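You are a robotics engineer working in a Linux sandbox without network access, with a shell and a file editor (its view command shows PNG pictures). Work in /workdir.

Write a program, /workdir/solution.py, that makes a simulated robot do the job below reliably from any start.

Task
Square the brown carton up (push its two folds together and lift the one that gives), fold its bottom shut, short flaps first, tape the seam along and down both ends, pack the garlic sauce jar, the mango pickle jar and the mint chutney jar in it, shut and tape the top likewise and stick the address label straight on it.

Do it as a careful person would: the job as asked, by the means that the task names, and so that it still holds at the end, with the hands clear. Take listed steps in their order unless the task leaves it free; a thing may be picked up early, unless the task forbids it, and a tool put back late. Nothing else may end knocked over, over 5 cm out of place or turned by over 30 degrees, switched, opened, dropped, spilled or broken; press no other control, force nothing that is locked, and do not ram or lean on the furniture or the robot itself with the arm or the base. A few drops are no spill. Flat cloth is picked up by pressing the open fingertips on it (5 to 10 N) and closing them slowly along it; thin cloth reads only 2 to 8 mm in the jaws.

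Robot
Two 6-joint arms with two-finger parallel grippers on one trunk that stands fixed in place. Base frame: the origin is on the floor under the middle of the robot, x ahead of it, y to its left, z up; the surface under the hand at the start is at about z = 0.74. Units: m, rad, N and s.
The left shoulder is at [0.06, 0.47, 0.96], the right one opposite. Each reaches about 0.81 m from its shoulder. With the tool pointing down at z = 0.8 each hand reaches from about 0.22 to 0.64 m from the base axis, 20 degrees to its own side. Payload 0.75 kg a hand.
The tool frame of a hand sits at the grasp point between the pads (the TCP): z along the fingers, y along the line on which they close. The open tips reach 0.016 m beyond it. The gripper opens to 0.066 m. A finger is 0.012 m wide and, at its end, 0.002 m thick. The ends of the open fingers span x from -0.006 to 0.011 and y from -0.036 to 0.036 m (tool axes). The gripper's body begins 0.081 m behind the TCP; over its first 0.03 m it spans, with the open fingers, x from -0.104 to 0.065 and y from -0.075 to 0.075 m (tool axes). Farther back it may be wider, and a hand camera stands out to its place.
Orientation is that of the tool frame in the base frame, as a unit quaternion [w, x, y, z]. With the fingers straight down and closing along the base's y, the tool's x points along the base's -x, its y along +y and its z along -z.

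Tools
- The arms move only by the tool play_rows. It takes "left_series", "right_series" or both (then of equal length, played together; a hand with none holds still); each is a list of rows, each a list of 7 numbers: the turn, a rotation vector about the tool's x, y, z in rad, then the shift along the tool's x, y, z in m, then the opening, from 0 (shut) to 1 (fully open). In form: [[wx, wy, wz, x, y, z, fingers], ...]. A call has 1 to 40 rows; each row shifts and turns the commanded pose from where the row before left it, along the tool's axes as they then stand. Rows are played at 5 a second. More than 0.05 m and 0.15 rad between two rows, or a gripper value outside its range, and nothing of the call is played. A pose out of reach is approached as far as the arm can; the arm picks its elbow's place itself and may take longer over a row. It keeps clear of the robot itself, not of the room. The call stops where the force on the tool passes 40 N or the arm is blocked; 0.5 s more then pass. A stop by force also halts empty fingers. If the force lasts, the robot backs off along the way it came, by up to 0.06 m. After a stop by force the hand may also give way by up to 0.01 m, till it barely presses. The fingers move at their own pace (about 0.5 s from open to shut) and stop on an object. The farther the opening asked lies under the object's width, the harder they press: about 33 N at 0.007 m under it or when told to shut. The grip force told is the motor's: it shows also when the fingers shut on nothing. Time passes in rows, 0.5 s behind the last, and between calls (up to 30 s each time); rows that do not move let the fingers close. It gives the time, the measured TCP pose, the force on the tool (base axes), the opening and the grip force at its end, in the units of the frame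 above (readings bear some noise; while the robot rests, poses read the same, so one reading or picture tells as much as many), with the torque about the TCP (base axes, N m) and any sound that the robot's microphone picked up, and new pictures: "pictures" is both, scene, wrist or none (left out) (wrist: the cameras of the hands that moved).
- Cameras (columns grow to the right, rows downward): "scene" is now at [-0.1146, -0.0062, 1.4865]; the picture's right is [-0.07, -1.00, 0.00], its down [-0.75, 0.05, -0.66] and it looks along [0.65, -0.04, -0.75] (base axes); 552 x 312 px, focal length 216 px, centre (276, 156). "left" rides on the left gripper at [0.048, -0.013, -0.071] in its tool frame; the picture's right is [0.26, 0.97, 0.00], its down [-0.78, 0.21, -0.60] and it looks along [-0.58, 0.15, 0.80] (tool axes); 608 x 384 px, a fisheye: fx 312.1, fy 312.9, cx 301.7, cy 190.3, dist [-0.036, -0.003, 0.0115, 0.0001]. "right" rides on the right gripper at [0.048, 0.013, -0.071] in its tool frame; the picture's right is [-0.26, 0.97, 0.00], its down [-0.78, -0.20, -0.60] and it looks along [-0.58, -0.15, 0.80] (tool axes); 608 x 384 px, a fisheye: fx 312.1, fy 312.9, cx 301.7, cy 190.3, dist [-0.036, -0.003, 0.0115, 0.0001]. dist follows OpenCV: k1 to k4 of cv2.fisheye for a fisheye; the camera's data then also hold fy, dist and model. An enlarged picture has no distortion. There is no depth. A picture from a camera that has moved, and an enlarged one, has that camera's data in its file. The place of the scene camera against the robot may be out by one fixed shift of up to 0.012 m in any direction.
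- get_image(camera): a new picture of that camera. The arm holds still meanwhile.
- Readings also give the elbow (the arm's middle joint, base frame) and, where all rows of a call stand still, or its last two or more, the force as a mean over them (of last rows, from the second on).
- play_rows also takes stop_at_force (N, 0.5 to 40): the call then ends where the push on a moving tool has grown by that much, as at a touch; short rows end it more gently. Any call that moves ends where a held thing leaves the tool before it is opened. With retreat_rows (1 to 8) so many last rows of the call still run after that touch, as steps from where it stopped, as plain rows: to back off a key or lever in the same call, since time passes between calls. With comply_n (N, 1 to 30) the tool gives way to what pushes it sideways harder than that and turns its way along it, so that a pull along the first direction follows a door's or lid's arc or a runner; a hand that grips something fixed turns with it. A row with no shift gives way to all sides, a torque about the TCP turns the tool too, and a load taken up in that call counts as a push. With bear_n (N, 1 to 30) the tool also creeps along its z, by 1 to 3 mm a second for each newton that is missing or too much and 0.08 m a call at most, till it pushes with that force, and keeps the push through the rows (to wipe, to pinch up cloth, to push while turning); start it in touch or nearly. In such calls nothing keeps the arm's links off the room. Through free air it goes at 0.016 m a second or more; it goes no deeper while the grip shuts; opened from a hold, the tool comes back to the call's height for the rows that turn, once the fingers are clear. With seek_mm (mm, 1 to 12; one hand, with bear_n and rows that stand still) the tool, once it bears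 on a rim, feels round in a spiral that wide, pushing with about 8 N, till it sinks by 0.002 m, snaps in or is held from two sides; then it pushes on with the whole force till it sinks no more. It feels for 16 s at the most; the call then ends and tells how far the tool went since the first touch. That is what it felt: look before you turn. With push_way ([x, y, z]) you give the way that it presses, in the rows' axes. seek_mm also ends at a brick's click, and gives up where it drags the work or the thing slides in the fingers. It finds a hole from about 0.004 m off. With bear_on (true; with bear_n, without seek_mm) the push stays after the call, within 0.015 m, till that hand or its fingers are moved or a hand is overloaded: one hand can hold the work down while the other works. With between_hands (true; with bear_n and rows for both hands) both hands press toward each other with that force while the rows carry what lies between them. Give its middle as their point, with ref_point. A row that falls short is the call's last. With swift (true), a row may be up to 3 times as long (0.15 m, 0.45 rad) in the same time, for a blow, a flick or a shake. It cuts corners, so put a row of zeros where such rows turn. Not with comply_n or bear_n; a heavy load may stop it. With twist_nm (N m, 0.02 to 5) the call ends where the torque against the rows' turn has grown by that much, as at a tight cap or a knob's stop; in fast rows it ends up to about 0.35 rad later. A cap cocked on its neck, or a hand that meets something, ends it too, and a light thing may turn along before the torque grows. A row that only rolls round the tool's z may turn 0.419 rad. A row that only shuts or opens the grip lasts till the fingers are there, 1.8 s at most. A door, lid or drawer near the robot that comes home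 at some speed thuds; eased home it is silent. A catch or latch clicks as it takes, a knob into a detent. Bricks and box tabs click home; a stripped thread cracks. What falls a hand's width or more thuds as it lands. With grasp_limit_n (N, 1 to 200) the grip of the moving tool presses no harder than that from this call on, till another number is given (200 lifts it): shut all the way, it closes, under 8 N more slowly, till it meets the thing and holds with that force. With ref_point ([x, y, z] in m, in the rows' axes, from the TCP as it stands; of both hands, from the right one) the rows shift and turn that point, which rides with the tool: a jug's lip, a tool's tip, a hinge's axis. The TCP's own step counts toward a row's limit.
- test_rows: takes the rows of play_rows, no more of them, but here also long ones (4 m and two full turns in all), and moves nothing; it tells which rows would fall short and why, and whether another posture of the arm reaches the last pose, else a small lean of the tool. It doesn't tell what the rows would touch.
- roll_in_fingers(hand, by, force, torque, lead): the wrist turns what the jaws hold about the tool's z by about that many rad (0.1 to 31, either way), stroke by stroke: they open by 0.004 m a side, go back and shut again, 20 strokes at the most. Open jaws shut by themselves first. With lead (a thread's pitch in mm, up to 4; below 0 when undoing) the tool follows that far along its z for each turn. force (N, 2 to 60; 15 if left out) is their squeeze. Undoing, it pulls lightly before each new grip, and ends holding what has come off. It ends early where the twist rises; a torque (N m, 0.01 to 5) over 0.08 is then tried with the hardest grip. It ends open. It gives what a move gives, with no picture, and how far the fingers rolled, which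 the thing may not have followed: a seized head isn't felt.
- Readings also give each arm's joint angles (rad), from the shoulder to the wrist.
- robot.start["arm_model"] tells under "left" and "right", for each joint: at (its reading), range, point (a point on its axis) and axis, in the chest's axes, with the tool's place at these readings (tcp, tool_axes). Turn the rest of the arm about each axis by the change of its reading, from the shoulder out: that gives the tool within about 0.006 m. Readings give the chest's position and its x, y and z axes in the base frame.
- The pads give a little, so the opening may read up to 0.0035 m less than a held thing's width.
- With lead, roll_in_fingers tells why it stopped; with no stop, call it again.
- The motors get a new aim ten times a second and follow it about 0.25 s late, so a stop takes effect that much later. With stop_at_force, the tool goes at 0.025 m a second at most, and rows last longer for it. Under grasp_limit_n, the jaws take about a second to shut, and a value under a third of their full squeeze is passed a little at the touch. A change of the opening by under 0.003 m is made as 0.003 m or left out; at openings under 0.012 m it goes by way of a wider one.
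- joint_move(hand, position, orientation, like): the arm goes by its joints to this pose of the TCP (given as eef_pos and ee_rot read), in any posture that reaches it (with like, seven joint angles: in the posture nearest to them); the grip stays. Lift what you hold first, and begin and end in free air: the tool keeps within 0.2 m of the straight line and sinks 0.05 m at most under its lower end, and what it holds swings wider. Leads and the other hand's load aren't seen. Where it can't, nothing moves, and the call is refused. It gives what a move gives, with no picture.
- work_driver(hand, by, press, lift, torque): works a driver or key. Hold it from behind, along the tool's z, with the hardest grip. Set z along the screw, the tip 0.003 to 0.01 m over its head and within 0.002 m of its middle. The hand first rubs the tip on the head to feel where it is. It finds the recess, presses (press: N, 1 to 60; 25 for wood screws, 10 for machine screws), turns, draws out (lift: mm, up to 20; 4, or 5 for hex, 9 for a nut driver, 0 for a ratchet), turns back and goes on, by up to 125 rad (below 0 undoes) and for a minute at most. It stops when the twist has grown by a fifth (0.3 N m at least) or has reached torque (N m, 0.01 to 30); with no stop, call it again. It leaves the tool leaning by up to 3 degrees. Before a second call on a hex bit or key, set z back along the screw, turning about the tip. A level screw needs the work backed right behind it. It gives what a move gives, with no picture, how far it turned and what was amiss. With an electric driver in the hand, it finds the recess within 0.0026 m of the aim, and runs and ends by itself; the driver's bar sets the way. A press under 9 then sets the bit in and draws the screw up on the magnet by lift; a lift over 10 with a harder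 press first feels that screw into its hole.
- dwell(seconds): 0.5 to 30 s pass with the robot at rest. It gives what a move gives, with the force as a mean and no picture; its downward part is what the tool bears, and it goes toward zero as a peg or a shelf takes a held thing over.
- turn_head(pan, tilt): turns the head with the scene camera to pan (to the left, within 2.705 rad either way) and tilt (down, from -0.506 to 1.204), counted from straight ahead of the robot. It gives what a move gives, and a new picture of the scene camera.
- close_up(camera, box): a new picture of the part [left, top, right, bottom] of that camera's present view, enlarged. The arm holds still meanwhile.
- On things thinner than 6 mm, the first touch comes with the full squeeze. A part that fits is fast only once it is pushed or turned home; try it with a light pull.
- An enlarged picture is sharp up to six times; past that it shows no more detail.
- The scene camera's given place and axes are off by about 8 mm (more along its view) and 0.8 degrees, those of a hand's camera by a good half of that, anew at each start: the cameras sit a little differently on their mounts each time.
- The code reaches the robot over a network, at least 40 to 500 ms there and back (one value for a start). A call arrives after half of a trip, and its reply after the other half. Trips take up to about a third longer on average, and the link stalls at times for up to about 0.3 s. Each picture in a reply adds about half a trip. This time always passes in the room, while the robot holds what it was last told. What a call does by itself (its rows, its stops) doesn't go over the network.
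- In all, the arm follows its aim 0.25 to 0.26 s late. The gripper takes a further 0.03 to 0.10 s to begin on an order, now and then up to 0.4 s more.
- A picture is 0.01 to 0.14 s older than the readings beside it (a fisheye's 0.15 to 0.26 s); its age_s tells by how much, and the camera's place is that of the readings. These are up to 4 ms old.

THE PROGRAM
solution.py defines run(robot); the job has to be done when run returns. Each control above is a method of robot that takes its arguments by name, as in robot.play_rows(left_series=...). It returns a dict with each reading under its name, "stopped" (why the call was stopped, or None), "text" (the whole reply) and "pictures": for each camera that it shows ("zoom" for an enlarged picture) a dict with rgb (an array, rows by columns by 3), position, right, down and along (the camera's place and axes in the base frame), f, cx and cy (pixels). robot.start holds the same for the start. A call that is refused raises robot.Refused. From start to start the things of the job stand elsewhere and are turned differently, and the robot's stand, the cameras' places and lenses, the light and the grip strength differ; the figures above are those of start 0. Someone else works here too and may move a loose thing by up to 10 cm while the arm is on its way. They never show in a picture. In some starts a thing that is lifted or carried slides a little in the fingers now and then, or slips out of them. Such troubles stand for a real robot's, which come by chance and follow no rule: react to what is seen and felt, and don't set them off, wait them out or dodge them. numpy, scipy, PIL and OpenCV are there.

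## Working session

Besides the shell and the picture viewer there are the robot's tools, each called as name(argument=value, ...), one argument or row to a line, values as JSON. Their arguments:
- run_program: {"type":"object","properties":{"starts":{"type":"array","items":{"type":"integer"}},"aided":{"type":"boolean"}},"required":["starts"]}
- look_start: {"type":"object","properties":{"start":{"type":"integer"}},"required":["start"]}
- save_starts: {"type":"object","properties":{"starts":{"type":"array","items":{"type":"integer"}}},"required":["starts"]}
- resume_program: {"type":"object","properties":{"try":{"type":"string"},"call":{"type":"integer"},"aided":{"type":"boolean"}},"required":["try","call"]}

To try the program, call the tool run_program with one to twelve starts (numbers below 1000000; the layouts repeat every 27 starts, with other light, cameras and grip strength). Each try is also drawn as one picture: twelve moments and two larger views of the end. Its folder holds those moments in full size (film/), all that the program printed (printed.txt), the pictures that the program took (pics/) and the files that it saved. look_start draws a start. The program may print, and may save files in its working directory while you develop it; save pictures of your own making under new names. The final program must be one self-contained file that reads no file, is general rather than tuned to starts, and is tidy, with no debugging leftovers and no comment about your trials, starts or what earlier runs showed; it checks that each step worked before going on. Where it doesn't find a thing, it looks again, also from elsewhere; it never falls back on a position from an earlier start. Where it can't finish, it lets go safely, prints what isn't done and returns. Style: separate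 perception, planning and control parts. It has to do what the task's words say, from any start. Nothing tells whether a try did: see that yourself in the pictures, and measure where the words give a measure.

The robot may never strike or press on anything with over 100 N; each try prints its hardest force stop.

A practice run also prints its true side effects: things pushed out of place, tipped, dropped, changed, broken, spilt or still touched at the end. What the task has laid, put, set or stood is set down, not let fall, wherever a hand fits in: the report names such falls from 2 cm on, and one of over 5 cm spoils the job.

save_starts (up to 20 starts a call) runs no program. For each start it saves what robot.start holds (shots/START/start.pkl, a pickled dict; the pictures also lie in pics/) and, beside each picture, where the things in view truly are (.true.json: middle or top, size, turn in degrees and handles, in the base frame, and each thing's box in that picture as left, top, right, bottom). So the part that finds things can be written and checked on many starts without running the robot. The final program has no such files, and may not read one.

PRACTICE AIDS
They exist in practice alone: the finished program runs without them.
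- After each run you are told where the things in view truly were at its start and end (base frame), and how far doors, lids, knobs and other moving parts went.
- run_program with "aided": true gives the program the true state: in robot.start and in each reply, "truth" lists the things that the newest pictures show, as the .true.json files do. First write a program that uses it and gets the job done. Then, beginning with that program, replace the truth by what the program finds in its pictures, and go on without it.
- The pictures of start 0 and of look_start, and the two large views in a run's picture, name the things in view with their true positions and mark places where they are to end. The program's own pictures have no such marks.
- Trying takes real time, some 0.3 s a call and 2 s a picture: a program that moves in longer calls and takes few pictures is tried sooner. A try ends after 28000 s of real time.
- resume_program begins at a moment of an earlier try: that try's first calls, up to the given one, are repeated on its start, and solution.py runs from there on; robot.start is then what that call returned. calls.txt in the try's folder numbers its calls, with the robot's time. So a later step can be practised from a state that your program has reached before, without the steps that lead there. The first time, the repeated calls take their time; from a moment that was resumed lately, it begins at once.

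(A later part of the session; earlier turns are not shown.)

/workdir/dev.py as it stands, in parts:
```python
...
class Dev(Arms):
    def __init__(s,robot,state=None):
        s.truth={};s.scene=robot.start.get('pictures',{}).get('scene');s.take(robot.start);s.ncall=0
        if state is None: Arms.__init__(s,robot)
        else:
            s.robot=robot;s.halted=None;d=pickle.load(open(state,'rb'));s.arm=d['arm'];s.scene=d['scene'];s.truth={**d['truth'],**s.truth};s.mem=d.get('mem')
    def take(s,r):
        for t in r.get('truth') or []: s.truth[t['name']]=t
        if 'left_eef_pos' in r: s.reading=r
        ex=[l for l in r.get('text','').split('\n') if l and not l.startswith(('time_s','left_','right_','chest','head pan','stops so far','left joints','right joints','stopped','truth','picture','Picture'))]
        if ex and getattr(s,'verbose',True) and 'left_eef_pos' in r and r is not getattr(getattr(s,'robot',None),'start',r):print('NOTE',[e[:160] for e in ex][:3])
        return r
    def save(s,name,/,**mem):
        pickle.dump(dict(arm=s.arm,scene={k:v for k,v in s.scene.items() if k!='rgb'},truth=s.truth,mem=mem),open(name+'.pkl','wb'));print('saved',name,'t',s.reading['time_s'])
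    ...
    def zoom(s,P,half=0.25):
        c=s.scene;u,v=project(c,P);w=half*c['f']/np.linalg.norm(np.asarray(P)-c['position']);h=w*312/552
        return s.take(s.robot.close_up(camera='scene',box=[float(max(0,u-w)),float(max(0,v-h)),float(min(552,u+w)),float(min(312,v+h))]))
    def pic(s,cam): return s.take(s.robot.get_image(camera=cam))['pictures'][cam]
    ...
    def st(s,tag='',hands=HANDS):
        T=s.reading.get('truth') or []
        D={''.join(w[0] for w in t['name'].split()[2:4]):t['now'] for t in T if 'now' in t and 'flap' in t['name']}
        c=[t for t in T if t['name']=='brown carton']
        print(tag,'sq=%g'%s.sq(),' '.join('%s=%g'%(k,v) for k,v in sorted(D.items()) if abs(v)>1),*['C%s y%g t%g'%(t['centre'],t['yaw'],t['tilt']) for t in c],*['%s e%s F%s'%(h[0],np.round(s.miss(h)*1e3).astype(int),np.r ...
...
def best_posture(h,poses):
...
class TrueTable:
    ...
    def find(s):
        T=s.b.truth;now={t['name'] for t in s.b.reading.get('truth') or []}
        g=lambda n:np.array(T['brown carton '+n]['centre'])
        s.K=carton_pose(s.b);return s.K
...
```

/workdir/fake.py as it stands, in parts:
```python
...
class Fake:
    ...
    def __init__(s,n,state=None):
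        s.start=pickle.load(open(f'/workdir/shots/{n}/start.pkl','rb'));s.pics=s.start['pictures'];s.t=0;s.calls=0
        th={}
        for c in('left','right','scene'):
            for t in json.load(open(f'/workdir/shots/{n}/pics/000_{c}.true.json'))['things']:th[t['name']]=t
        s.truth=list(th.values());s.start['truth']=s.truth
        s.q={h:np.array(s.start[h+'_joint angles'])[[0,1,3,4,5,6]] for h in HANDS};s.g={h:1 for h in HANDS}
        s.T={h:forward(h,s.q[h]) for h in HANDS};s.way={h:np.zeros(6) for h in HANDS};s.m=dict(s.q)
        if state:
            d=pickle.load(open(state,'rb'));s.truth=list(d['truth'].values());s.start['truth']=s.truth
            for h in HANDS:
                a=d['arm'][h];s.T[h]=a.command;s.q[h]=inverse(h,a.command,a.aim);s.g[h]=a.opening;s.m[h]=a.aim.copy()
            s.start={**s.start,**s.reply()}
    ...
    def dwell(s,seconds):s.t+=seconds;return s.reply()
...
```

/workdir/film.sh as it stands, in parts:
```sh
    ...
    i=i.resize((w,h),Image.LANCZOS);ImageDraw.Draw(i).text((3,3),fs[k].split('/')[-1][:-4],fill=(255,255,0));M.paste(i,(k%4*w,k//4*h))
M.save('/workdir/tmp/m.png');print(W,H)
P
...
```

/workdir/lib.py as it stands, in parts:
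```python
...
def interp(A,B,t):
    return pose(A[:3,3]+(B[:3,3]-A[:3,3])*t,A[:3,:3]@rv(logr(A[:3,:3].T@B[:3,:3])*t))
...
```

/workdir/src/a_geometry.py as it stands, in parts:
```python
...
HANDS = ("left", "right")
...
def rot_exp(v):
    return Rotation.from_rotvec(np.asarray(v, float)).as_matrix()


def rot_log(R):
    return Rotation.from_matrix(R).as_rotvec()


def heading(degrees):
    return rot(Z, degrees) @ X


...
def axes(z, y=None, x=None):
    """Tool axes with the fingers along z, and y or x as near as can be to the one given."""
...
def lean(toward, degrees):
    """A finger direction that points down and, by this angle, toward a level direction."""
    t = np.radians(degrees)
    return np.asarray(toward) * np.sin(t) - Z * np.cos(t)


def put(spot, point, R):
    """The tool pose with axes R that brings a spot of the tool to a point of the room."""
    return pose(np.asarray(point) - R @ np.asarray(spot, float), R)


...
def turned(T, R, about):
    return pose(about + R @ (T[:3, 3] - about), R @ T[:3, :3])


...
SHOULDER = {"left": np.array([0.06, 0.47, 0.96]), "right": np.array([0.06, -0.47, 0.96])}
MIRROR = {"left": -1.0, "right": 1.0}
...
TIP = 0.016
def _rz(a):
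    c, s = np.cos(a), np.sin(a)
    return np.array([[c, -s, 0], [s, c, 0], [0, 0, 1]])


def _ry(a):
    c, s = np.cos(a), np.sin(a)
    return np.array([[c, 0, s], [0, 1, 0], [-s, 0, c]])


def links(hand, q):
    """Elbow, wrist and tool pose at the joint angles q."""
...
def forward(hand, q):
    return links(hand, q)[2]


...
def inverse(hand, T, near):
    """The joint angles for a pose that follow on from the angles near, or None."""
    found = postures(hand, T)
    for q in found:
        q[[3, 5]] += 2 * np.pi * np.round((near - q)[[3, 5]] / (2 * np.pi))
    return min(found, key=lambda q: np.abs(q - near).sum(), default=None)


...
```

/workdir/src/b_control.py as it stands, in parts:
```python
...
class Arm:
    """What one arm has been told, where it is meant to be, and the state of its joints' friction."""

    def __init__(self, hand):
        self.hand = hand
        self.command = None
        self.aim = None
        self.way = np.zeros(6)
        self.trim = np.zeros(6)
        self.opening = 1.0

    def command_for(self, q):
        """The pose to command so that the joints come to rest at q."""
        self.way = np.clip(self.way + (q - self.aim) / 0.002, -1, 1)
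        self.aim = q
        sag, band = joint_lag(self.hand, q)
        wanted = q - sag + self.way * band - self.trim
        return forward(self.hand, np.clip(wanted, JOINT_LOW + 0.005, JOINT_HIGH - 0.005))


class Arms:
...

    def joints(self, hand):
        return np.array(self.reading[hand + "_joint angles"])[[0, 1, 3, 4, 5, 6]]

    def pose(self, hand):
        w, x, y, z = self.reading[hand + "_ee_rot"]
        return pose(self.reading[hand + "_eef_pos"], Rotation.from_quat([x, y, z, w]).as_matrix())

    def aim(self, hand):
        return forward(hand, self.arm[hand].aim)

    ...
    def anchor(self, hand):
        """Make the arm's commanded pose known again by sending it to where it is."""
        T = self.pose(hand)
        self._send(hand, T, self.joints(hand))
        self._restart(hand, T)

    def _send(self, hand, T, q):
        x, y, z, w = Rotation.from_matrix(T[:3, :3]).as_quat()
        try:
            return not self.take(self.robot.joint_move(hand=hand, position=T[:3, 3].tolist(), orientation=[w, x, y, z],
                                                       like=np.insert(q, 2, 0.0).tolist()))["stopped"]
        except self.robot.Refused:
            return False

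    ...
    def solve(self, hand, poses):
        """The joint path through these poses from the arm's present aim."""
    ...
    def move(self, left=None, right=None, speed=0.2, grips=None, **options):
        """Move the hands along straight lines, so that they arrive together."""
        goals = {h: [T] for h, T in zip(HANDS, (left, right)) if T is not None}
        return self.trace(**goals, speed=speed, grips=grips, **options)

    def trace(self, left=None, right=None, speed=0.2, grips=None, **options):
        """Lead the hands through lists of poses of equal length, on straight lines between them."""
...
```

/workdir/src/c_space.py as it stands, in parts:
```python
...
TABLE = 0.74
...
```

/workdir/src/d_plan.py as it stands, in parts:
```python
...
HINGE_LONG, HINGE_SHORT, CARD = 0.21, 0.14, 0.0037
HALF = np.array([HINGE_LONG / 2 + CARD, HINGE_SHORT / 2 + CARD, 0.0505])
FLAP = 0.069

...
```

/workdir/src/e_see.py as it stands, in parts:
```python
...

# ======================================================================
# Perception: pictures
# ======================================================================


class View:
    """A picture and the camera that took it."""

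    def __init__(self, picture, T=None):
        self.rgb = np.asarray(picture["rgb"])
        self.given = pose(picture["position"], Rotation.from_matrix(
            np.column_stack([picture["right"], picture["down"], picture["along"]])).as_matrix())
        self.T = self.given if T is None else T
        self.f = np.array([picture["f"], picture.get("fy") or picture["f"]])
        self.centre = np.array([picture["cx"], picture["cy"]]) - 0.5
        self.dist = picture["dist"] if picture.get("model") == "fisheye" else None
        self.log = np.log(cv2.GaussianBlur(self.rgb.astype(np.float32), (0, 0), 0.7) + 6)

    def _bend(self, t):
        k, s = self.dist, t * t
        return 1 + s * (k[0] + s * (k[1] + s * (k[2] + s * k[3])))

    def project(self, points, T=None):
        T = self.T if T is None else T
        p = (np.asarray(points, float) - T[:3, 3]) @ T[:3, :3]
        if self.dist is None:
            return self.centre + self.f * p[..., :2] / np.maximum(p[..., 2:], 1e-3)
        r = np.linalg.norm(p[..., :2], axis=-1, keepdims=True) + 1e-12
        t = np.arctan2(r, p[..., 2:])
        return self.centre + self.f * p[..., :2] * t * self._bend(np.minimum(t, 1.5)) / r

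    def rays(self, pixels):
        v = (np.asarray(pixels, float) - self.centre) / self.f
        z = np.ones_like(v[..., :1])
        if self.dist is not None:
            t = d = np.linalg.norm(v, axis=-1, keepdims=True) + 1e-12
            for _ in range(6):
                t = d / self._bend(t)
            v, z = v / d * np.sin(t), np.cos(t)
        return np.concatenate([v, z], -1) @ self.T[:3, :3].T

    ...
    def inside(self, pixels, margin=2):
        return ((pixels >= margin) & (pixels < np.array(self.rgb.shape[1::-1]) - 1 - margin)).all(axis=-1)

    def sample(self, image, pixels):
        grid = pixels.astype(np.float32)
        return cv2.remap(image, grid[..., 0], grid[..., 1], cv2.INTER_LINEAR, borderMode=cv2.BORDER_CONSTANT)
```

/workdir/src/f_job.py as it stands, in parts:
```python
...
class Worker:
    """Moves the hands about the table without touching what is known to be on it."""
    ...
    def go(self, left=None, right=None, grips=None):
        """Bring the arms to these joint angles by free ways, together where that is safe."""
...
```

```bash
cd /workdir; python - <<'E'
s=open('src/e_see.py').read()
s=s.replace('''        self.log = np.log(cv2.GaussianBlur(self.rgb.astype(np.float32), (0, 0), 0.7) + 6)
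''','''        self.log = np.log(cv2.GaussianBlur(self.rgb.astype(np.float32), (0, 0), 0.7) + 6)
        ratios = self.log[..., :2] - self.log[..., 1:]
        if table_tint is None:
            lit = ratios[(self.log[..., 1] > 4.2) & (ratios[..., 1] > -0.05)]
            table_tint = np.median(lit[lit[:, 0] <= np.percentile(lit[:, 0], 12)], axis=0)
        self.table_tint = table_tint
        self.tint = ratios - table_tint
        self.brown = np.clip((self.tint.sum(axis=2) - 0.03) / 0.49, 0, 1)
''').replace('def __init__(self, picture, T=None):','def __init__(self, picture, T=None, table_tint=None):')
s=s.replace('"""A picture and the camera that took it."""','"""A picture and the camera that took it. Colours are told by their tint: log red/green and green/blue against the table\'s."""')
s+='''

# ======================================================================
# Perception: fitting the carton's panels to pictures
# ======================================================================

SIDES = ("front", "right", "back", "left")
SLOT = 0.003


def carton_panels(K, square, flaps):
    """Poses and half sizes of the walls and flaps. flaps holds the fold angles at the bottom and at the top, by side."""
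    e = HINGE_SHORT / 2 * (rot(Z, -square) @ X)
    corners = [-e - X * HINGE_LONG / 2, -e + X * HINGE_LONG / 2, e + X * HINGE_LONG / 2, e - X * HINGE_LONG / 2]
    poses, halves = np.tile(np.eye(4), (12, 1, 1)), np.zeros((12, 3))
    for i in range(4):
        a, b = corners[i], corners[(i + 1) % 4]
        length = np.linalg.norm(b - a)
        along = (b - a) / length
        out = np.array([-along[1], along[0], 0])
        middle, height = (a + b) / 2 + out * CARD / 2, HALF[2] - CARD * (i % 2)
        poses[i, :3], halves[i] = np.column_stack([along, out, Z, middle]), [length / 2, CARD / 2, height]
        for k, end in enumerate((-1, 1)):
            t = np.radians(flaps[k][i])
            up, face = end * Z * np.cos(t) - out * np.sin(t), out * np.cos(t) + end * Z * np.sin(t)
            poses[4 + 4 * k + i, :3] = np.column_stack([along * end, face, up, middle + end * height * Z + up * FLAP / 2])
            halves[4 + 4 * k + i] = [length / 2 - SLOT, CARD / 2, FLAP / 2]
    return K @ poses, halves


def edge_samples(halves, step=0.012):
    """Points on the edges of boxes: the box, the point and the edge's direction in its axes."""
    owner, points, ways = [], [], []
    for i, half in enumerate(halves):
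        for axis, s, t in itertools.product(range(3), (-1, 1), (-1, 1)):
            n = int(2 * half[axis] / step)
            if n:
                p = np.tile(half * np.roll([0, s, t], axis), (n, 1))
                p[:, axis] = half[axis] * (2 * (np.arange(n) + 0.5) / n - 1)
                owner += [i] * n
                points.append(p)
                ways.append(np.tile(np.eye(3)[axis], (n, 1)))
    return np.array(owner), np.vstack(points), np.vstack(ways)


def placed(poses, owner, points):
    return np.einsum("nij,nj->ni", poses[owner, :3, :3], points) + poses[owner, :3, 3]


def first_hits(origin, rays, poses, halves):
    """How far each ray goes till it meets a box (infinite if it meets none), and which."""
    start = np.einsum("bji,bj->bi", poses[:, :3, :3], origin - poses[:, :3, 3])[:, None]
    way = rays @ poses[:, :3, :3] + 1e-12
    a, b = (-halves[:, None] - start) / way, (halves[:, None] - start) / way
    near, far = np.minimum(a, b).max(axis=2), np.maximum(a, b).min(axis=2)
    near = np.where((near <= far) & (near > 0), near, np.inf)
    return near.min(axis=0), near.argmin(axis=0)


def match_outline(view, poses, halves, samples, reach):
    """Points on the model's outline, the picture's normals there, and where brown ends along them."""
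    owner, points, ways = samples
    world = placed(poses, owner, points)
    pixels = view.project(world)
    tangent = view.project(placed(poses, owner, points + 0.001 * ways)) - pixels
    normal = tangent[:, ::-1] * [1, -1] / (np.linalg.norm(tangent, axis=1, keepdims=True) + 1e-9)
    solid = [np.isfinite(first_hits(view.T[:3, 3], view.rays(pixels + k * normal), poses, halves)[0]) for k in (-0.3, 0.3, -4, 4)]
    keep = (solid[0] != solid[1]) & (solid[0] == solid[2]) & (solid[1] == solid[3]) & view.inside(pixels)
    normal *= np.where(solid[0], 1, -1)[:, None]
    keep = np.flatnonzero(keep)
    if not len(keep):
        return keep, np.zeros((0, 2)), np.zeros(0), 0
    steps = np.arange(-reach - 4, reach + 5)
    line = pixels[keep, None] + steps[:, None] * normal[keep, None]
    brown, light = view.sample(view.brown, line), view.sample(view.log[..., 1], line)
    seen = view.inside(line)
    fall = brown[:, 2:-6] + brown[:, 3:-5] - brown[:, 5:-3] - brown[:, 6:-2]
    good = (brown[:, :-8] > 0.7) & (brown[:, 8:] < 0.5) & (light[:, 8:] > light[:, :-8] - 0.6) & (light[:, 8:] > 3.9)
    score = fall * (good & seen[:, :-8] & seen[:, 8:]) * (1 - 0.5 * np.abs(steps[4:-4]) / reach)
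    best, row = np.clip(score.argmax(axis=1), 1, 2 * reach - 1), np.arange(len(keep))
    before, peak, after = (fall[row, best + k] for k in (-1, 0, 1))
    offset = best - reach + np.clip((after - before) / (2 * np.maximum(2 * peak - before - after, 1e-3)), -1, 1)
    found = score[row, best] > 0.3
    return keep[found], normal[keep[found]], ((pixels[keep] * normal[keep]).sum(axis=1) + offset)[found], len(keep)


def gauss_newton(misfit, x, rounds=3):
    """Lessen misfit(x), which gives errors that may hold outliers and errors that are sure, both in standard deviations."""
    for _ in range(rounds):
        loose, sure = misfit(x)
        errors = np.r_[loose, sure]
        slopes = np.column_stack([(np.concatenate(misfit(x + d)) - errors) / 1e-3 for d in np.eye(len(x)) * 1e-3])
        weight = np.r_[1 / (1 + (loose / 2) ** 2), np.ones(len(sure))]
        normal = slopes.T @ (slopes * weight[:, None])
        x = x - np.linalg.solve(normal, slopes.T @ (weight * errors))
    return x, normal


def fit_outline(views, build, count, reaches):
    """Fit count numbers, each about 0 +- 1, so that build's panels and camera poses match the views. Also the share that matches."""
    x = np.zeros(count)
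    samples = edge_samples(build(x)[1])
    for reach in reaches:
        poses, halves, cameras = build(x)
        matches = []
        for view, T in zip(views, cameras):
            view.T = T
            matches.append(match_outline(view, poses, halves, samples, reach))

        def misfit(x):
            poses, _, cameras = build(x)
            errors = [(view.project(placed(poses, samples[0][i], samples[1][i]), T) * normal).sum(axis=1) - goal
                      for view, T, (i, normal, goal, _) in zip(views, cameras, matches)]
            return np.concatenate(errors) / max(reach / 4, 0.7), x

        x, normal = gauss_newton(misfit, x)
    for view, T in zip(views, build(x)[2]):
        view.T = T
    return x, normal, misfit(x)[0] * max(reach / 4, 0.7), matches


def nudged(T, x):
    """A pose shifted by the first three numbers and turned about its origin by the last three."""
    return pose(T[:3, 3] + x[:3], rot_exp(x[3:6]) @ T[:3, :3])


def lying_flat(middle, yaw, square=2.0):
    """The pose of the carton when it lies on its front wall."""
    return pose([middle[0], middle[1], TABLE + CARD + HINGE_SHORT / 2 * np.sin(np.radians(square))], rot(Z, yaw) @ rot(X, -90))
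'''
open('src/e_see.py','w').write(s)
s=open('src/d_plan.py').read().replace('FLAP = 0.069','FLAP = 0.0705');open('src/d_plan.py','w').write(s)
E
cat >> dev.py <<'E'
from e_see import *
def draw(v,poses,halves,scale=1,col=(0,0,255)):
    im=cv2.resize(v.rgb,None,fx=scale,fy=scale,interpolation=cv2.INTER_CUBIC).copy();o,p,w=edge_samples(halves,0.004);W=placed(poses,o,p);d=W-v.T[:3,3];n=np.linalg.norm(d,axis=1)
    vis=first_hits(v.T[:3,3],d/n[:,None],poses,halves)[0]>n-0.001
    for x,y in ((v.project(W[vis])+0.5)*scale-0.5).round().astype(int):
        if 0<=x<im.shape[1] and 0<=y<im.shape[0]:im[y,x]=col
    return im
def show(ims,cols,name='/workdir/tmp/m.png'):
    H=max(i.shape[0] for i in ims);W=max(i.shape[1] for i in ims);ims=[np.pad(i,((0,H-i.shape[0]),(0,W-i.shape[1]),(0,0))) for i in ims];ims+=[ims[0]*0]*(-len(ims)%cols)
    cv2.imwrite(name,np.vstack([np.hstack(ims[i:i+cols]) for i in range(0,len(ims),cols)])[...,::-1])
def truth_of(n):
    import json
    th={}
    for c in('left','right','scene'):
        for t in json.load(open(f'/workdir/shots/{n}/pics/000_{c}.true.json'))['things']:th[t['name']]=t
    return th
E
cat > tmp/t3.py <<'E'
import sys;sys.path.insert(0,'/workdir')
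from dev import *
out={}
for n in (0,3,12):
    d=pickle.load(open(f'runs/044_start{n}/cal.pkl','rb'))
    c=d['truth']['brown carton'];u=heading(c['yaw']);K=lying_flat(np.array(c['centre'])+0.07*u,c['yaw']);P,H=carton_panels(K,2,np.zeros((2,4)))
    ims=[];res=[]
    for rec in d['data'][2:]:
        v=View(rec[2]);t0=time.time()
        S=np.r_[[0.02]*3,[0.05]*3]
        x,N,e,m=fit_outline([v],lambda x:(P,H,[nudged(v.given,x*S)]),6,(50,30,16,8,4,3))
        D=np.linalg.inv(v.given)@v.T;Tt=v.T@np.linalg.inv(v.given)@rec[3]
        print(n,rec[0][0],rec[1].round(1),'n',len(e),m[0][3],'rms %.2f'%np.sqrt(np.mean(e**2)),'dTCP',((Tt-rec[3])[:3,3]*1e3).round(1),'drot(tool)',np.degrees(rot_log(rec[3][:3,:3].T@Tt[:3,:3])).round(1),'sd',(np.sqrt(np.diag(np.linalg.inv(N)))*S*1e3).max().round(1))
        ims.append(draw(v,P,H));res.append((rec[0],rec[1],v.T,v.given,rec[3],rec[4],N))
    out[n]=res
    if n==0:show([ims[i] for i in(0,6,14,19)],2)
pickle.dump(out,open('tmp/calfit.pkl','wb'))
E
python tmp/t3.py | head -48
```

```text
0 l [ 0.7  0.5  1.8  1.5  0.9 -0.1] n 77 86 rms 0.23 dTCP [-6.4  9.6  2.9] drot(tool) [-0.5  0.7  2.4] sd 4.2
0 l [0.5 1.  0.7 1.2 1.2 1.8] n 79 95 rms 0.44 dTCP [-1.2  2.2  8.3] drot(tool) [-0.8 -0.8  2.5] sd 4.0
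0 l [ 1.   0.7  0.9 -0.1  0.7  2.4] n 85 97 rms 0.21 dTCP [-6.7  0.6  6.7] drot(tool) [-0.5  0.1  2.6] sd 4.9
0 l [ 1.   0.5  1.7  0.5 -0.3  2.7] n 52 88 rms 0.20 dTCP [-6.4  1.5  7.6] drot(tool) [-0.8 -0.   2.6] sd 6.0
0 l [ 0.9  0.7  1.3  2.7 -0.3  1. ] n 58 86 rms 0.18 dTCP [-1.7  0.6  9.8] drot(tool) [-0.6 -0.1  2.9] sd 4.0
0 l [ 1.4  0.9  0.8  2.4 -1.6  2.6] n 110 130 rms 0.39 dTCP [-0.8  3.4 10.6] drot(tool) [-0.7 -0.3  2.5] sd 5.6
0 l [ 1.3  0.7  1.   2.8 -1.3 -2.7] n 80 85 rms 0.22 dTCP [-3.5  7.2  7. ] drot(tool) [-0.2 -0.3  2.7] sd 3.4
0 l [ 0.5  0.9  1.  -1.8 -1.5 -2.4] n 89 122 rms 0.45 dTCP [-8.4  5.6  8.2] drot(tool) [-1.4 -1.1  3.2] sd 9.5
0 l [ 0.8  0.5  1.7 -1.2 -0.4 -2.6] n 123 149 rms 0.37 dTCP [-6.5  2.4  6. ] drot(tool) [-0.8  0.   2.7] sd 4.6
0 l [ 1.   0.5  1.7 -2.7  0.3 -0.4] n 53 88 rms 0.22 dTCP [-6.   1.3  8.4] drot(tool) [-0.8  0.1  2.6] sd 6.1
0 l [ 0.9  1.   0.7 -2.8 -0.7 -0.5] n 50 82 rms 0.16 dTCP [-4.6 -1.6  9.7] drot(tool) [-0.2 -0.4  2.9] sd 5.3
0 l [ 1.1  0.7  1.  -0.4  1.3 -1. ] n 77 99 rms 0.25 dTCP [3.4 3.7 9.7] drot(tool) [-0.1 -0.1  2.8] sd 6.8
0 r [0.5 0.3 1.8 0.9 1.  0.8] n 72 91 rms 0.23 dTCP [ 4.7 -1.6 15.8] drot(tool) [-4.5  1.6  2.4] sd 7.8
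0 r [0.6 0.8 0.6 0.3 2.  0. ] n 78 95 rms 0.24 dTCP [-2.5 -4.1  9.4] drot(tool) [-5.7 -0.5 -2. ] sd 4.4
0 r [ 0.8  0.7  1.2 -0.6  1.4 -1.8] n 59 79 rms 0.18 dTCP [-0.4 -8.1 -2.7] drot(tool) [-0.6 -5.2  0.8] sd 7.0
0 r [ 1.2  0.3  1.9 -1.2  1.2 -1. ] n 68 96 rms 0.40 dTCP [ -1.2 -15.8  -4.8] drot(tool) [-4.6 -3.7  0.6] sd 5.6
0 r [ 0.7 -0.   2.3 -1.3  0.4 -1. ] n 103 133 rms 0.26 dTCP [  1.6 -17.    0.1] drot(tool) [-2.5 -1.3  3.9] sd 5.0
0 r [ 0.4  0.4  1.6 -2.7 -0.7 -0.1] n 92 146 rms 0.33 dTCP [  4.8 -10.5   8.1] drot(tool) [1.7 0.7 3.7] sd 6.5
0 r [ 0.4  0.8  0.8 -2.4 -1.5 -1.7] n 79 95 rms 0.19 dTCP [-0.2 -6.2 17.1] drot(tool) [-2.6  4.6  0.3] sd 6.0
0 r [ 0.7  0.9  0.6  2.9 -1.6  0.3] n 80 101 rms 0.17 dTCP [-0.1 -5.   1.4] drot(tool) [ 3.8 -2.   0.5] sd 3.3
0 r [ 0.8  0.2  1.7  2.7 -0.5 -0.4] n 81 93 rms 0.23 dTCP [-0.8 -5.9  1.8] drot(tool) [ 0.9 -0.6  3.7] sd 5.2
0 r [ 1.2  0.5  1.5  1.9 -1.1  1.6] n 68 95 rms 0.28 dTCP [  1.5 -15.4  -5.7] drot(tool) [-2.9 -4.6  1.1] sd 8.1
0 r [ 0.9 -0.1  2.3  1.8 -0.5  1.9] n 91 112 rms 0.26 dTCP [  3.3 -14.4   2.7] drot(tool) [-3.4 -2.9  3.2] sd 5.1
0 r [ 1.1  0.5  1.4 -0.4  1.   2.6] n 94 114 rms 0.25 dTCP [-1.8 -0.6 -0.8] drot(tool) [2.4 0.9 2.6] sd 6.3
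3 l [ 0.7  0.5  1.8  1.5  0.9 -0.1] n 80 108 rms 0.44 dTCP [-0.7 -2.   6.5] drot(tool) [ 0.8 -0.1  1. ] sd 3.1
3 l [0.4 1.  0.9 1.4 1.5 0.8] n 67 95 rms 0.24 dTCP [1.3 3.8 5.8] drot(tool) [0.5 0.9 1.7] sd 7.0
3 l [0.9 1.  0.6 0.3 0.8 2.6] n 53 83 rms 0.24 dTCP [ 2.4 -0.1  3.1] drot(tool) [-0.5 -0.8  0.9] sd 6.0
3 l [ 1.   0.5  1.7  0.4 -0.3  2.8] n 52 90 rms 0.25 dTCP [4.1 0.9 2.1] drot(tool) [ 0.4 -1.2  0.8] sd 4.9
3 l [ 0.9  0.7  1.3  2.8 -0.3  0.9] n 70 98 rms 0.19 dTCP [2.8 0.1 5.9] drot(tool) [-0.4  1.1  1.1] sd 7.4
3 l [ 1.3  0.9  0.8  2.4 -1.6  2.6] n 82 92 rms 0.42 dTCP [ 1.7 -1.1  1.1] drot(tool) [ 0.5 -0.9  1.2] sd 3.4
3 l [ 1.3  0.8  1.   2.8 -1.3 -2.8] n 71 90 rms 0.30 dTCP [-1.6 -1.6  0. ] drot(tool) [ 0.6 -0.7  0.9] sd 3.1
3 l [ 0.4  1.   0.9 -1.8 -1.5 -2.4] n 67 96 rms 0.21 dTCP [7.4 1.  5. ] drot(tool) [ 1.7 -0.4  1.4] sd 6.5
3 l [ 0.8  0.5  1.7 -1.3 -0.4 -2.5] n 85 96 rms 0.28 dTCP [6.8 0.8 4.6] drot(tool) [ 1.1 -1.1  0.6] sd 3.6
3 l [ 1.   0.5  1.7 -2.7  0.3 -0.4] n 48 87 rms 0.27 dTCP [6.2 0.9 6.6] drot(tool) [1.1 0.5 0.9] sd 7.1
3 l [ 0.9  1.   0.6 -2.8 -0.8 -0.5] n 52 82 rms 0.27 dTCP [ 5.6 -2.2  7.3] drot(tool) [0.5 0.7 0.9] sd 5.9
3 l [ 1.1  0.7  0.9 -0.4  1.3 -1. ] n 151 176 rms 0.43 dTCP [1.5 4.5 2. ] drot(tool) [ 1.3 -0.3  1. ] sd 5.9
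3 r [0.4 0.6 1.3 0.8 1.5 0.7] n 38 80 rms 0.10 dTCP [ 0.1 -4.7 11.2] drot(tool) [-0.7  0.3  3.2] sd 8.7
3 r [0.7 0.1 1.8 0.4 0.4 2.4] n 66 93 rms 0.50 dTCP [-2.   1.9 15.6] drot(tool) [0.3 1.1 3.8] sd 7.3
3 r [ 0.9 -0.1  2.3  1.8 -0.5  1.9] n 93 122 rms 0.26 dTCP [-2.6 -5.8 12.1] drot(tool) [-0.1  0.1  3.8] sd 6.7
3 r [ 1.2  0.5  1.5  1.9 -1.1  1.6] n 93 135 rms 0.25 dTCP [-5.7 -0.7 12.4] drot(tool) [-0.2 -0.8  3.6] sd 16.3
3 r [ 0.9  0.9  0.7  2.6 -1.6  1.3] n 65 84 rms 0.23 dTCP [-1.8 -0.8 10.8] drot(tool) [-0.5 -1.   3. ] sd 5.2
3 r [ 1.   0.2  1.9  2.8 -0.6 -0.9] n 59 80 rms 0.24 dTCP [-15.1  -0.5   6.2] drot(tool) [ 1.1 -0.2  3.5] sd 3.8
3 r [ 1.2  0.3  1.9 -1.2  1.2 -1. ] n 69 95 rms 0.26 dTCP [-5.6  3.2 10.8] drot(tool) [ 1.5 -1.7  3.6] sd 4.2
3 r [ 0.6  0.1  2.  -2.6 -0.4 -1.2] n 56 75 rms 0.15 dTCP [-8.2  1.6 10.6] drot(tool) [2.  0.1 3.9] sd 5.9
3 r [ 0.5  0.9  0.8 -2.5 -1.6 -2. ] n 61 85 rms 0.37 dTCP [-12.5  -3.3  13.4] drot(tool) [0.8 0.8 2.8] sd 6.1
3 r [ 0.1  0.5  1.6 -1.9 -1.4 -2.4] n 73 113 rms 0.45 dTCP [-9.3 -6.7 11.6] drot(tool) [0.9 1.5 3.1] sd 6.8
3 r [ 0.3  0.2  1.8  0.   0.7 -2.5] n 75 94 rms 0.13 dTCP [ 5.1 -2.1 13.3] drot(tool) [1.7 0.7 3.4] sd 5.4
3 r [ 0.8  1.   0.6 -0.6  1.8 -1.5] n 55 78 rms 0.27 dTCP [2.8 1.9 9.1] drot(tool) [ 2.  -0.8  3.1] sd 4.3
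```

View /workdir/tmp/m.png

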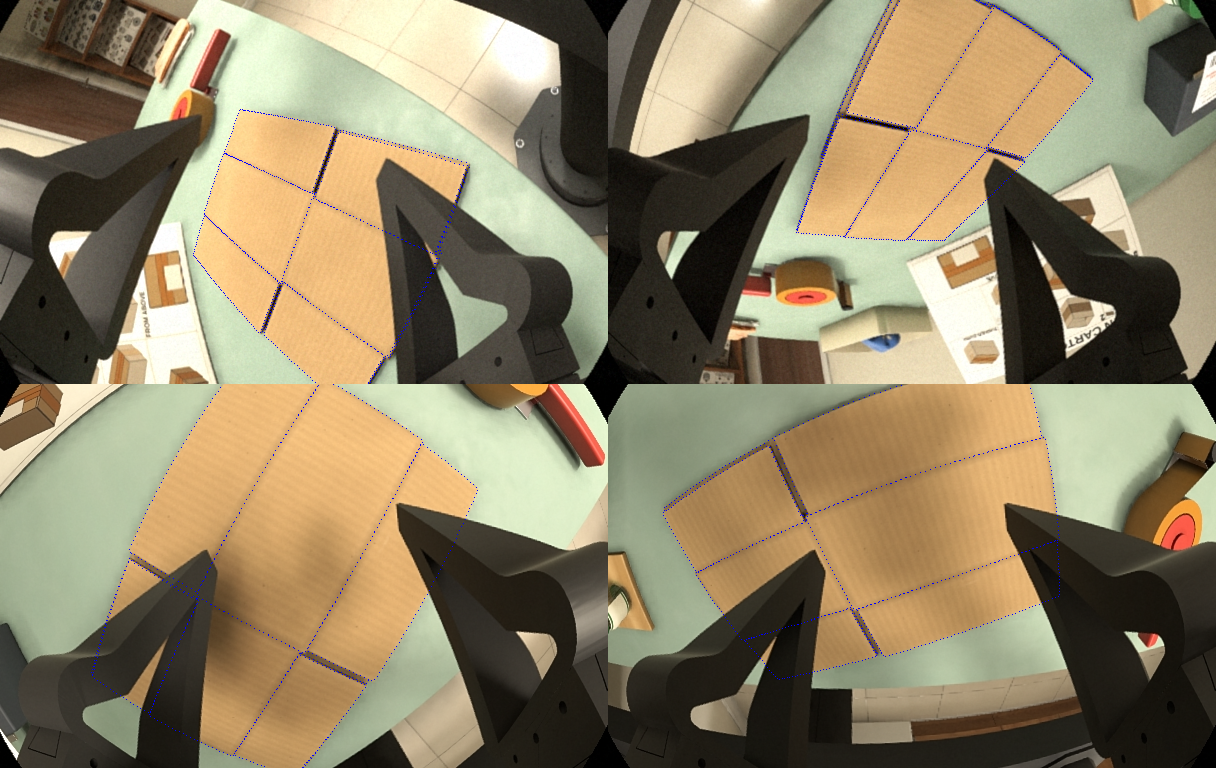

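```bash
cd /workdir; cat > tmp/t4.py <<'E'
import sys;sys.path.insert(0,'/workdir')
from dev import *
F=pickle.load(open('tmp/calfit.pkl','rb'))
S=np.r_[[0.02]*3,[0.05]*3]
def torques(h,q):
    """rough gravity torques (Nm) about joints"""
    m=MIRROR[h];e,w,T=links(h,q);R0=_rz(m*q[0]);fore=R0@_ry(q[1]+q[2]);R4=fore@_rz(m*q[3])
    ax=[m*Z,R0[:,1],R0[:,1],m*fore[:,2],R4[:,1],m*T[:3,2]];pt=[SHOULDER[h],SHOULDER[h],e,w,w,w]
    ms=[(0.8,(SHOULDER[h]+e)/2*1.0,2),(0.8,(e+w)/2,3),(0.9,w+0.08*T[:3,2],6)]
    return np.array([sum(np.cross(c-pt[j],-9.81*mm*Z)@ax[j] for mm,c,k in ms if j<k) for j in range(6)])
from a_geometry import _rz,_ry
for n in F:
  d=pickle.load(open(f'runs/044_start{n}/cal.pkl','rb'));c=d['truth']['brown carton'];C=np.array(c['centre'])
  for opts in ('','flex','flex+way','flex+sign','flex+gain','flex+ecc'):
    def f(x,show=False):
        r=[];Dc=turned(np.eye(4),rot_exp(Z*x[2]*0.01),C);Dc[:3,3]+=np.r_[x[:2]*0.0005,0]
        for h,q,T,given,read,way,N in F[n]:
            p=x[4:].reshape(2,-1)[int(h=='right')];M=np.linalg.inv(read)@given;tq=torques(h,q)
            qq=q+p[:6]*[0.015,0.015,0.015,0.05,0.05,0.05]
            if 'flex' in opts:qq=qq+p[12:18]*tq*[0,0.005,0.005,0.03,0.03,0]
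            if 'way' in opts:qq=qq+p[18:24]*way*0.01
            if 'sign' in opts:qq=qq+p[18:24]*np.tanh(tq/0.1)*0.01
            if 'gain' in opts:qq=qq+p[18:24]*(q-[0.8,0.6,1.3,0,0,0])*0.02
            if 'ecc' in opts:qq=qq+(p[18:24]*np.sin(q)+p[24:30]*np.cos(q))*0.02
            Tm=np.linalg.inv(Dc)@forward(h,qq)@M@pose(p[6:9]*0.004,rot_exp(p[9:12]*0.006))
            Tm[:3,3]=C+(Tm[:3,3]-C)*(1+0.003*x[3])
            e=np.r_[Tm[:3,3]-T[:3,3],rot_log(Tm[:3,:3]@T[:3,:3].T)]/S
            r.append(np.linalg.cholesky(N).T@e)
        return np.r_[np.concatenate(r),x]
    s=least_squares(f,np.zeros(4+60));p=s.x[4:].reshape(2,-1)
    print(n,opts.ljust(10),'chi2 %.0f'%(2*s.cost),'carton',s.x[:4].round(1))
    for k in(0,1):print('     off',np.degrees(p[k,:6]*[0.015,0.015,0.015,0.05,0.05,0.05]).round(1),'mount',p[k,6:12].round(1),'flex',p[k,13:17].round(1),p[k,18:24 if 'ecc' not in opts else 30].round(1) if '+' in opts else '')
E
python tmp/t4.py
```

```text
0            chi2 814 carton [ 3.9  3.9  1.  -2.5]
     off [-0.1 -0.3  0.3 -0.4  0.1 -2. ] mount [ 0.8 -0.2 -2.6 -0.5  0.5  0.6] flex [ 0.  0. -0. -0.] 
     off [-1.7 -0.6  0.5  4.6 -0.2 -1.8] mount [-0.2 -0.6 -1.5  0.2  0.9  0.8] flex [0. 0. 0. 0.] 
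0 flex       chi2 615 carton [ 2.5  1.   0.9 -2.3]
     off [ 0.1  0.1 -0.1 -0.4  0.1 -2. ] mount [ 0.8 -0.2 -2.6 -0.4  0.3  0.4] flex [-0.1  0.2 -0.1  0. ] 
     off [-1.8 -0.9  0.4  4.7 -0.2 -1.8] mount [-0.2 -0.5 -1.8 -0.1  0.9  0.7] flex [ 0.2  0.2 -0.1 -0.2] 
0 flex+way   chi2 427 carton [ 1.6  0.8  1.  -1.7]
     off [ 0.1  0.5 -0.6 -0.4  0.1 -2. ] mount [ 0.9 -0.2 -2.5 -0.3  0.2  0.3] flex [-0.2  0.7 -0.   0. ] [-0.   0.  -0.   0.1  0.   0.2]
     off [-1.7 -0.7 -0.1  4.7 -0.2 -1.9] mount [-0.1 -0.6 -1.9 -0.   0.8  0.6] flex [ 0.2  0.6 -0.1 -0.2] [-0.  -0.1 -0.1  0.1  0.1  0. ]
0 flex+sign  chi2 537 carton [ 2.1  0.4  0.9 -2. ]
     off [ 0.1  0.1 -0.1 -0.4  0.1 -2. ] mount [ 0.8 -0.1 -2.6 -0.3  0.2  0.5] flex [-0.1  0.2 -0.2  0.2] [-0.   0.1 -0.1  0.2 -0.2 -0. ]
     off [-1.8 -0.7  0.4  4.7 -0.2 -1.8] mount [-0.2 -0.7 -1.8 -0.1  1.   0.8] flex [ 0.2  0.1 -0.2 -0.3] [-0.  -0.6  0.3  0.2  0.2  0. ]
0 flex+gain  chi2 477 carton [ 1.   0.4  0.8 -0.3]
     off [ 0.3 -0.9  0.4 -0.5  0.1 -2. ] mount [ 0.9  0.2 -3.4 -0.4 -0.   0.1] flex [ 0.7 -0.9 -0.2  0. ] [-0.6 -1.4 -0.4  0.  -0.1  0. ]
     off [-1.7 -1.4  1.1  4.7 -0.2 -1.8] mount [-0.2 -0.5 -1.7 -0.   1.   0.8] flex [ 0.4 -0.3 -0.2 -0.1] [-0.1 -0.6 -0.2  0.  -0.1 -0. ]
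0 flex+ecc   chi2 359 carton [ 1.   1.1  1.  -0.1]
     off [ 0.5 -0.1 -1.1 -0.5  0.1 -2. ] mount [ 0.9  0.2 -3.5 -0.7 -0.1 -0. ] flex [ 0.4 -0.3 -0.3 -0. ] [-0.6 -0.7  0.6 -0.  -0.   0.   0.3  0.5  0.5  0.1  0.   0.1]
     off [-2.6 -0.8  1.   4.6 -0.2 -1.7] mount [-0.2 -0.5 -1.5  0.   1.1  0.8] flex [ 0.3 -0.6 -0.2 -0. ] [ 0.6 -0.4  0.2  0.  -0.  -0.1  0.6  0.   0.2 -0.  -0.1 -0. ]
3            chi2 539 carton [ 5.2  3.6 -0.3  0.3]
     off [-0.6  0.  -0.2  0.8  0.8 -1.7] mount [ 0.1 -0.7 -0.6 -0.9  0.2  0.4] flex [-0. -0.  0. -0.] 
     off [ 0.3  0.  -0.1  0.5 -1.2  3.4] mount [-0.7 -0.7 -2.8 -1.2 -0.8 -0.3] flex [0. 0. 0. 0.] 
3 flex       chi2 476 carton [ 6.3  4.2 -0.3 -0.1]
     off [-0.7  0.4 -0.7  0.8  0.8 -1.8] mount [ 0.2 -0.7 -0.6 -0.9  0.2  0.4] flex [-0.2  0.5  0.1 -0.1] 
     off [ 0.2  0.2  0.   0.5 -1.2  3.4] mount [-0.7 -0.6 -2.9 -1.1 -0.9 -0.3] flex [-0.  -0.3 -0.1  0.1] 
3 flex+way   chi2 444 carton [ 5.7  3.6 -0.4  0.4]
     off [-0.7  0.5 -0.8  0.8  0.8 -1.9] mount [ 0.2 -0.7 -0.6 -0.8  0.3  0.4] flex [-0.2  0.5  0.1 -0. ] [-0.  0.  0.  0.  0. -0.]
     off [ 0.2  0.3  0.1  0.5 -1.2  3.5] mount [-0.7 -0.6 -2.8 -0.9 -0.8 -0.3] flex [-0.1 -0.2 -0.   0.1] [ 0.   0.  -0.  -0.   0.  -0.1]
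3 flex+sign  chi2 460 carton [ 6.2  4.1 -0.3 -0.1]
     off [-0.7  0.3 -0.6  0.8  0.8 -1.8] mount [ 0.2 -0.8 -0.6 -0.9  0.3  0.4] flex [-0.2  0.6  0.   0. ] [-0.   0.2 -0.5  0.1 -0.1  0. ]
     off [ 0.2  0.1  0.2  0.5 -1.2  3.4] mount [-0.7 -0.7 -3.  -1.1 -0.8 -0.3] flex [-0.  -0.5 -0.2  0.2] [ 0.   0.1  0.1  0.1 -0.1  0. ]
3 flex+gain  chi2 352 carton [ 4.1  3.3 -0.4  0.3]
     off [-0.5  2.9 -1.7  0.8  0.8 -1.8] mount [ 0.1 -0.5 -1.2 -0.8  0.1  0.3] flex [-1.   1.2 -0.  -0.1] [-0.3  0.6 -0.2 -0.  -0.1  0. ]
     off [ 0.3  0.3  0.   0.5 -1.2  3.4] mount [-0.7 -0.7 -2.5 -1.  -0.8 -0.1] flex [-0.3  0.1  0.   0. ] [ 0.3  0.4  0.  -0.  -0.   0. ]
3 flex+ecc   chi2 287 carton [ 3.5  2.3 -0.4  0.4]
     off [-0.7  1.8 -1.6  0.7  0.8 -1.7] mount [ 0.1 -0.6 -1.  -0.5  0.1  0.2] flex [-1.1  1.7  0.  -0.1] [-0.   1.1 -0.5 -0.  -0.2 -0.   0.4  0.4  0.1  0.   0.1  0. ]
     off [ 0.3  0.3  0.5  0.5 -1.2  3.5] mount [-0.7 -0.7 -2.5 -0.8 -0.8 -0.2] flex [-0.2 -0.1  0.1  0.1] [ 0.2  0.2 -0.  -0.  -0.1  0.1 -0.2 -0.4  0.1  0.   0.   0.2]
12            chi2 1113 carton [ 1.4 -7.3 -0.5 -0.7]
     off [-1.  -0.6  0.4  3.5 -0.7 -4.5] mount [ 0.6  0.2 -1.7 -0.1 -0.  -0.6] flex [-0.  0. -0. -0.] 
     off [-0.6 -0.2 -0.   0.1  0.9 -0.6] mount [-1.6 -0.2  1.   1.1 -0.5  0.1] flex [0. 0. 0. 0.] 
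12 flex       chi2 817 carton [-1.1 -4.1 -0.2 -1.3]
     off [-1.  -1.2  0.4  3.6 -0.7 -4.3] mount [ 0.6  0.1 -1.8 -0.3 -0.3 -0.4] flex [ 0.1  0.4  0.3 -0. ] 
     off [-0.4 -0.   0.1  0.1  0.9 -0.5] mount [-1.6 -0.2  0.7  0.8 -0.4  0. ] flex [-0.  -0.2 -0.1 -0.2] 
12 flex+way   chi2 705 carton [-2.6 -2.7 -0.2 -0.8]
     off [-1.  -1.2  0.5  3.5 -0.7 -4.2] mount [ 0.6  0.1 -1.8 -0.2 -0.5 -0.4] flex [ 0.1  0.4  0.3 -0. ] [ 0.  -0.  -0.1 -0.   0.  -0.1]
     off [-0.3  0.2 -0.1  0.2  0.9 -0.5] mount [-1.6 -0.2  0.7  0.8 -0.4  0.1] flex [-0.1 -0.1 -0.2 -0.2] [-0.1  0.1  0.   0.   0.   0.1]
12 flex+sign  chi2 781 carton [-1.1 -4.4 -0.3 -1.5]
     off [-1.  -0.8  0.2  3.5 -0.7 -4.3] mount [ 0.6  0.  -1.8 -0.3 -0.3 -0.4] flex [0.1 0.5 0.1 0.1] [ 0.  -0.6  0.2  0.2 -0.1 -0. ]
     off [-0.4 -0.1  0.1  0.1  0.9 -0.5] mount [-1.6 -0.2  0.6  0.8 -0.4  0.1] flex [ 0.  -0.3 -0.2 -0. ] [ 0.  -0.   0.1  0.1 -0.1  0. ]
12 flex+gain  chi2 678 carton [-0.5 -2.1 -0.2 -1.5]
     off [-1.1 -0.7 -0.2  3.5 -0.7 -4.2] mount [ 0.6  0.  -2.  -0.7 -0.5 -0.3] flex [-0.1  0.8  0.1 -0. ] [0.3 0.7 0.5 0.  0.3 0. ]
     off [-0.3  1.  -0.7  0.1  0.9 -0.5] mount [-1.6 -0.3  0.8  0.7 -0.3  0. ] flex [-0.4  0.4 -0.2 -0.3] [-0.   0.7  0.1 -0.   0.   0. ]
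12 flex+ecc   chi2 512 carton [-0.2 -3.6 -0.4 -1.7]
     off [-0.7 -0.9  0.1  3.5 -0.7 -4.3] mount [ 0.5 -0.  -1.9 -0.8 -0.2 -0.1] flex [-0.2  0.9  0.  -0.1] [-0.2  0.8 -0.2  0.   0.2  0.  -0.4 -0.  -0.3  0.1 -0.   0.2]
     off [-0.4  0.4 -0.3  0.2  0.9 -0.5] mount [-1.6 -0.3  0.6  0.5 -0.3 -0.1] flex [-0.4  0.3 -0.2 -0.2] [-0.   0.7 -0.3 -0.   0.   0.2 -0.   0.2 -0.1 -0.  -0.1 -0. ]
```

```bash
cd /workdir
python - <<'E'
s=open('src/b_control.py').read()
s=s.replace('''    """What one arm has been told, where it is meant to be, and the state of its joints' friction."""''','''    """What one arm has been told, where it is meant to be, its joints' zero errors and the state of their friction."""''')
s=s.replace('''        self.trim = np.zeros(6)
        self.opening''','''        self.trim = np.zeros(6)
        self.zero = np.zeros(6)
        self.opening''')
s=s.replace("wanted = q - sag + self.way * band - self.trim","wanted = q - self.zero - sag + self.way * band - self.trim")
s=s.replace('''    def joints(self, hand):
        return np.array(self.reading[hand + "_joint angles"])[[0, 1, 3, 4, 5, 6]]

    def pose(self, hand):
        w, x, y, z = self.reading[hand + "_ee_rot"]
        return pose(self.reading[hand + "_eef_pos"], Rotation.from_quat([x, y, z, w]).as_matrix())
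''','''    def read_joints(self, hand):
        return np.array(self.reading[hand + "_joint angles"])[[0, 1, 3, 4, 5, 6]]

    def read_pose(self, hand):
        w, x, y, z = self.reading[hand + "_ee_rot"]
        return pose(self.reading[hand + "_eef_pos"], Rotation.from_quat([x, y, z, w]).as_matrix())

    def joints(self, hand):
        return self.read_joints(hand) + self.arm[hand].zero

    def pose(self, hand):
        return forward(hand, self.joints(hand))

    def set_zero(self, hand, zero):
        arm = self.arm[hand]
        arm.aim, arm.zero = arm.aim + zero - arm.zero, zero
''')
s=s.replace('''        T = self.pose(hand)
        self._send(hand, T, self.joints(hand))''','''        T = self.read_pose(hand)
        self._send(hand, T, self.read_joints(hand))''')
open('src/b_control.py','w').write(s)
s=open('dev.py').read()
s=s.replace("s.mem=d.get('mem')\n","s.mem=d.get('mem')\n            for h in HANDS:\n                if not hasattr(s.arm[h],'zero'):s.arm[h].zero=np.zeros(6)\n")
s+='''
ZERO0={'left':np.radians([-0.1,-0.3,0.3,-0.4,0.1,-2.0]),'right':np.radians([-1.7,-0.6,0.5,4.6,-0.2,-1.8])}
def cal0(b):
    for h in HANDS:b.set_zero(h,ZERO0[h])
'''
open('dev.py','w').write(s)
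s=open('fake.py').read()
s=s.replace("s.q[h]=inverse(h,a.command,a.aim);s.g[h]=a.opening;s.m[h]=a.aim.copy()","s.q[h]=inverse(h,a.command,a.aim);s.g[h]=a.opening;s.m[h]=a.aim-getattr(a,'zero',0)")
open('fake.py','w').write(s)
E
cat > solution.py <<'E'
import sys
sys.path.insert(0,'/workdir')
from dev import *
def flap_tip(K,end,i,alpha,r,tilt,ysign=1,off=0.0):
    """open fingertips on the outer face of a flap folded by alpha"""
    out=K[:3,:3]@[Y,X,-Y,-X][i];up=end*K[:3,2];t=np.radians(alpha)
    hinge=K[:3,3]+up*(HALF[2]-CARD*(i%2))+out*(HALF[1-i%2]-CARD/2)
    d=up*np.cos(t)-out*np.sin(t);n=out*np.cos(t)+up*np.sin(t)
    R=axes(lean(-out,tilt),x=ysign*out)
    return put([0,0,TIP],hinge+d*r+n*(CARD/2+0.006*abs(R[:,0]@n)+off),R)
def run(robot):
    b=Dev(robot,'/workdir/runs/042_start0/stood.pkl');cal0(b);tab=TrueTable(b);w=Worker(b,tab)
    b.pic('scene');b.take(robot.dwell(seconds=0.5))
    K=tab.find();u=K[:3,0]
    def P(h,al,off=0):
        return flap_tip(K,-1,1 if h=='right' else 3,al,0.052,np.interp(al,[0,90,135],[55,30,20]),-1,off)
    for h in HANDS:print(h,best_posture(h,[P(h,a) for a in range(0,136,15)]))
    w.go(**{h:best_posture(h,[P(h,a,0.04*(a==0)) for a in range(0,136,15)])[1] for h in HANDS},grips={'left':0.8,'right':0.8})
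    def rep(t,z=True):
        if z:b.zoom(K[:3,3]+0.05*Z,0.22)
        b.take(robot.dwell(seconds=0.5));b.st(t)
    b.move(P('left',0),P('right',0),speed=0.05);rep(0)
    al=[0,0]
    def to(l,r,speed=0.06):
        n=int(max(abs(l-al[0]),abs(r-al[1]))/15)+1
        b.trace([P('left',al[0]+(l-al[0])*(i+1)/n) for i in range(n)],[P('right',al[1]+(r-al[1])*(i+1)/n) for i in range(n)],speed=speed);al[:]=l,r
    for l,r,z in((20,20,0),(45,45,1),(90,90,1),(45,45,0),(90,90,0),(110,110,1),(135,110,1),(150,110,0),(110,90,0),(80,60,0),(50,30,0),(10,10,1)):
        to(l,r);rep((l,r),z)
    b.take(robot.dwell(seconds=10));b.st('later')
    b.save('shorts')
E
python fake.py 0 runs/042_start0/stood.pkl | tail -1
```

```text
dry run ok: t=39 calls=30
```

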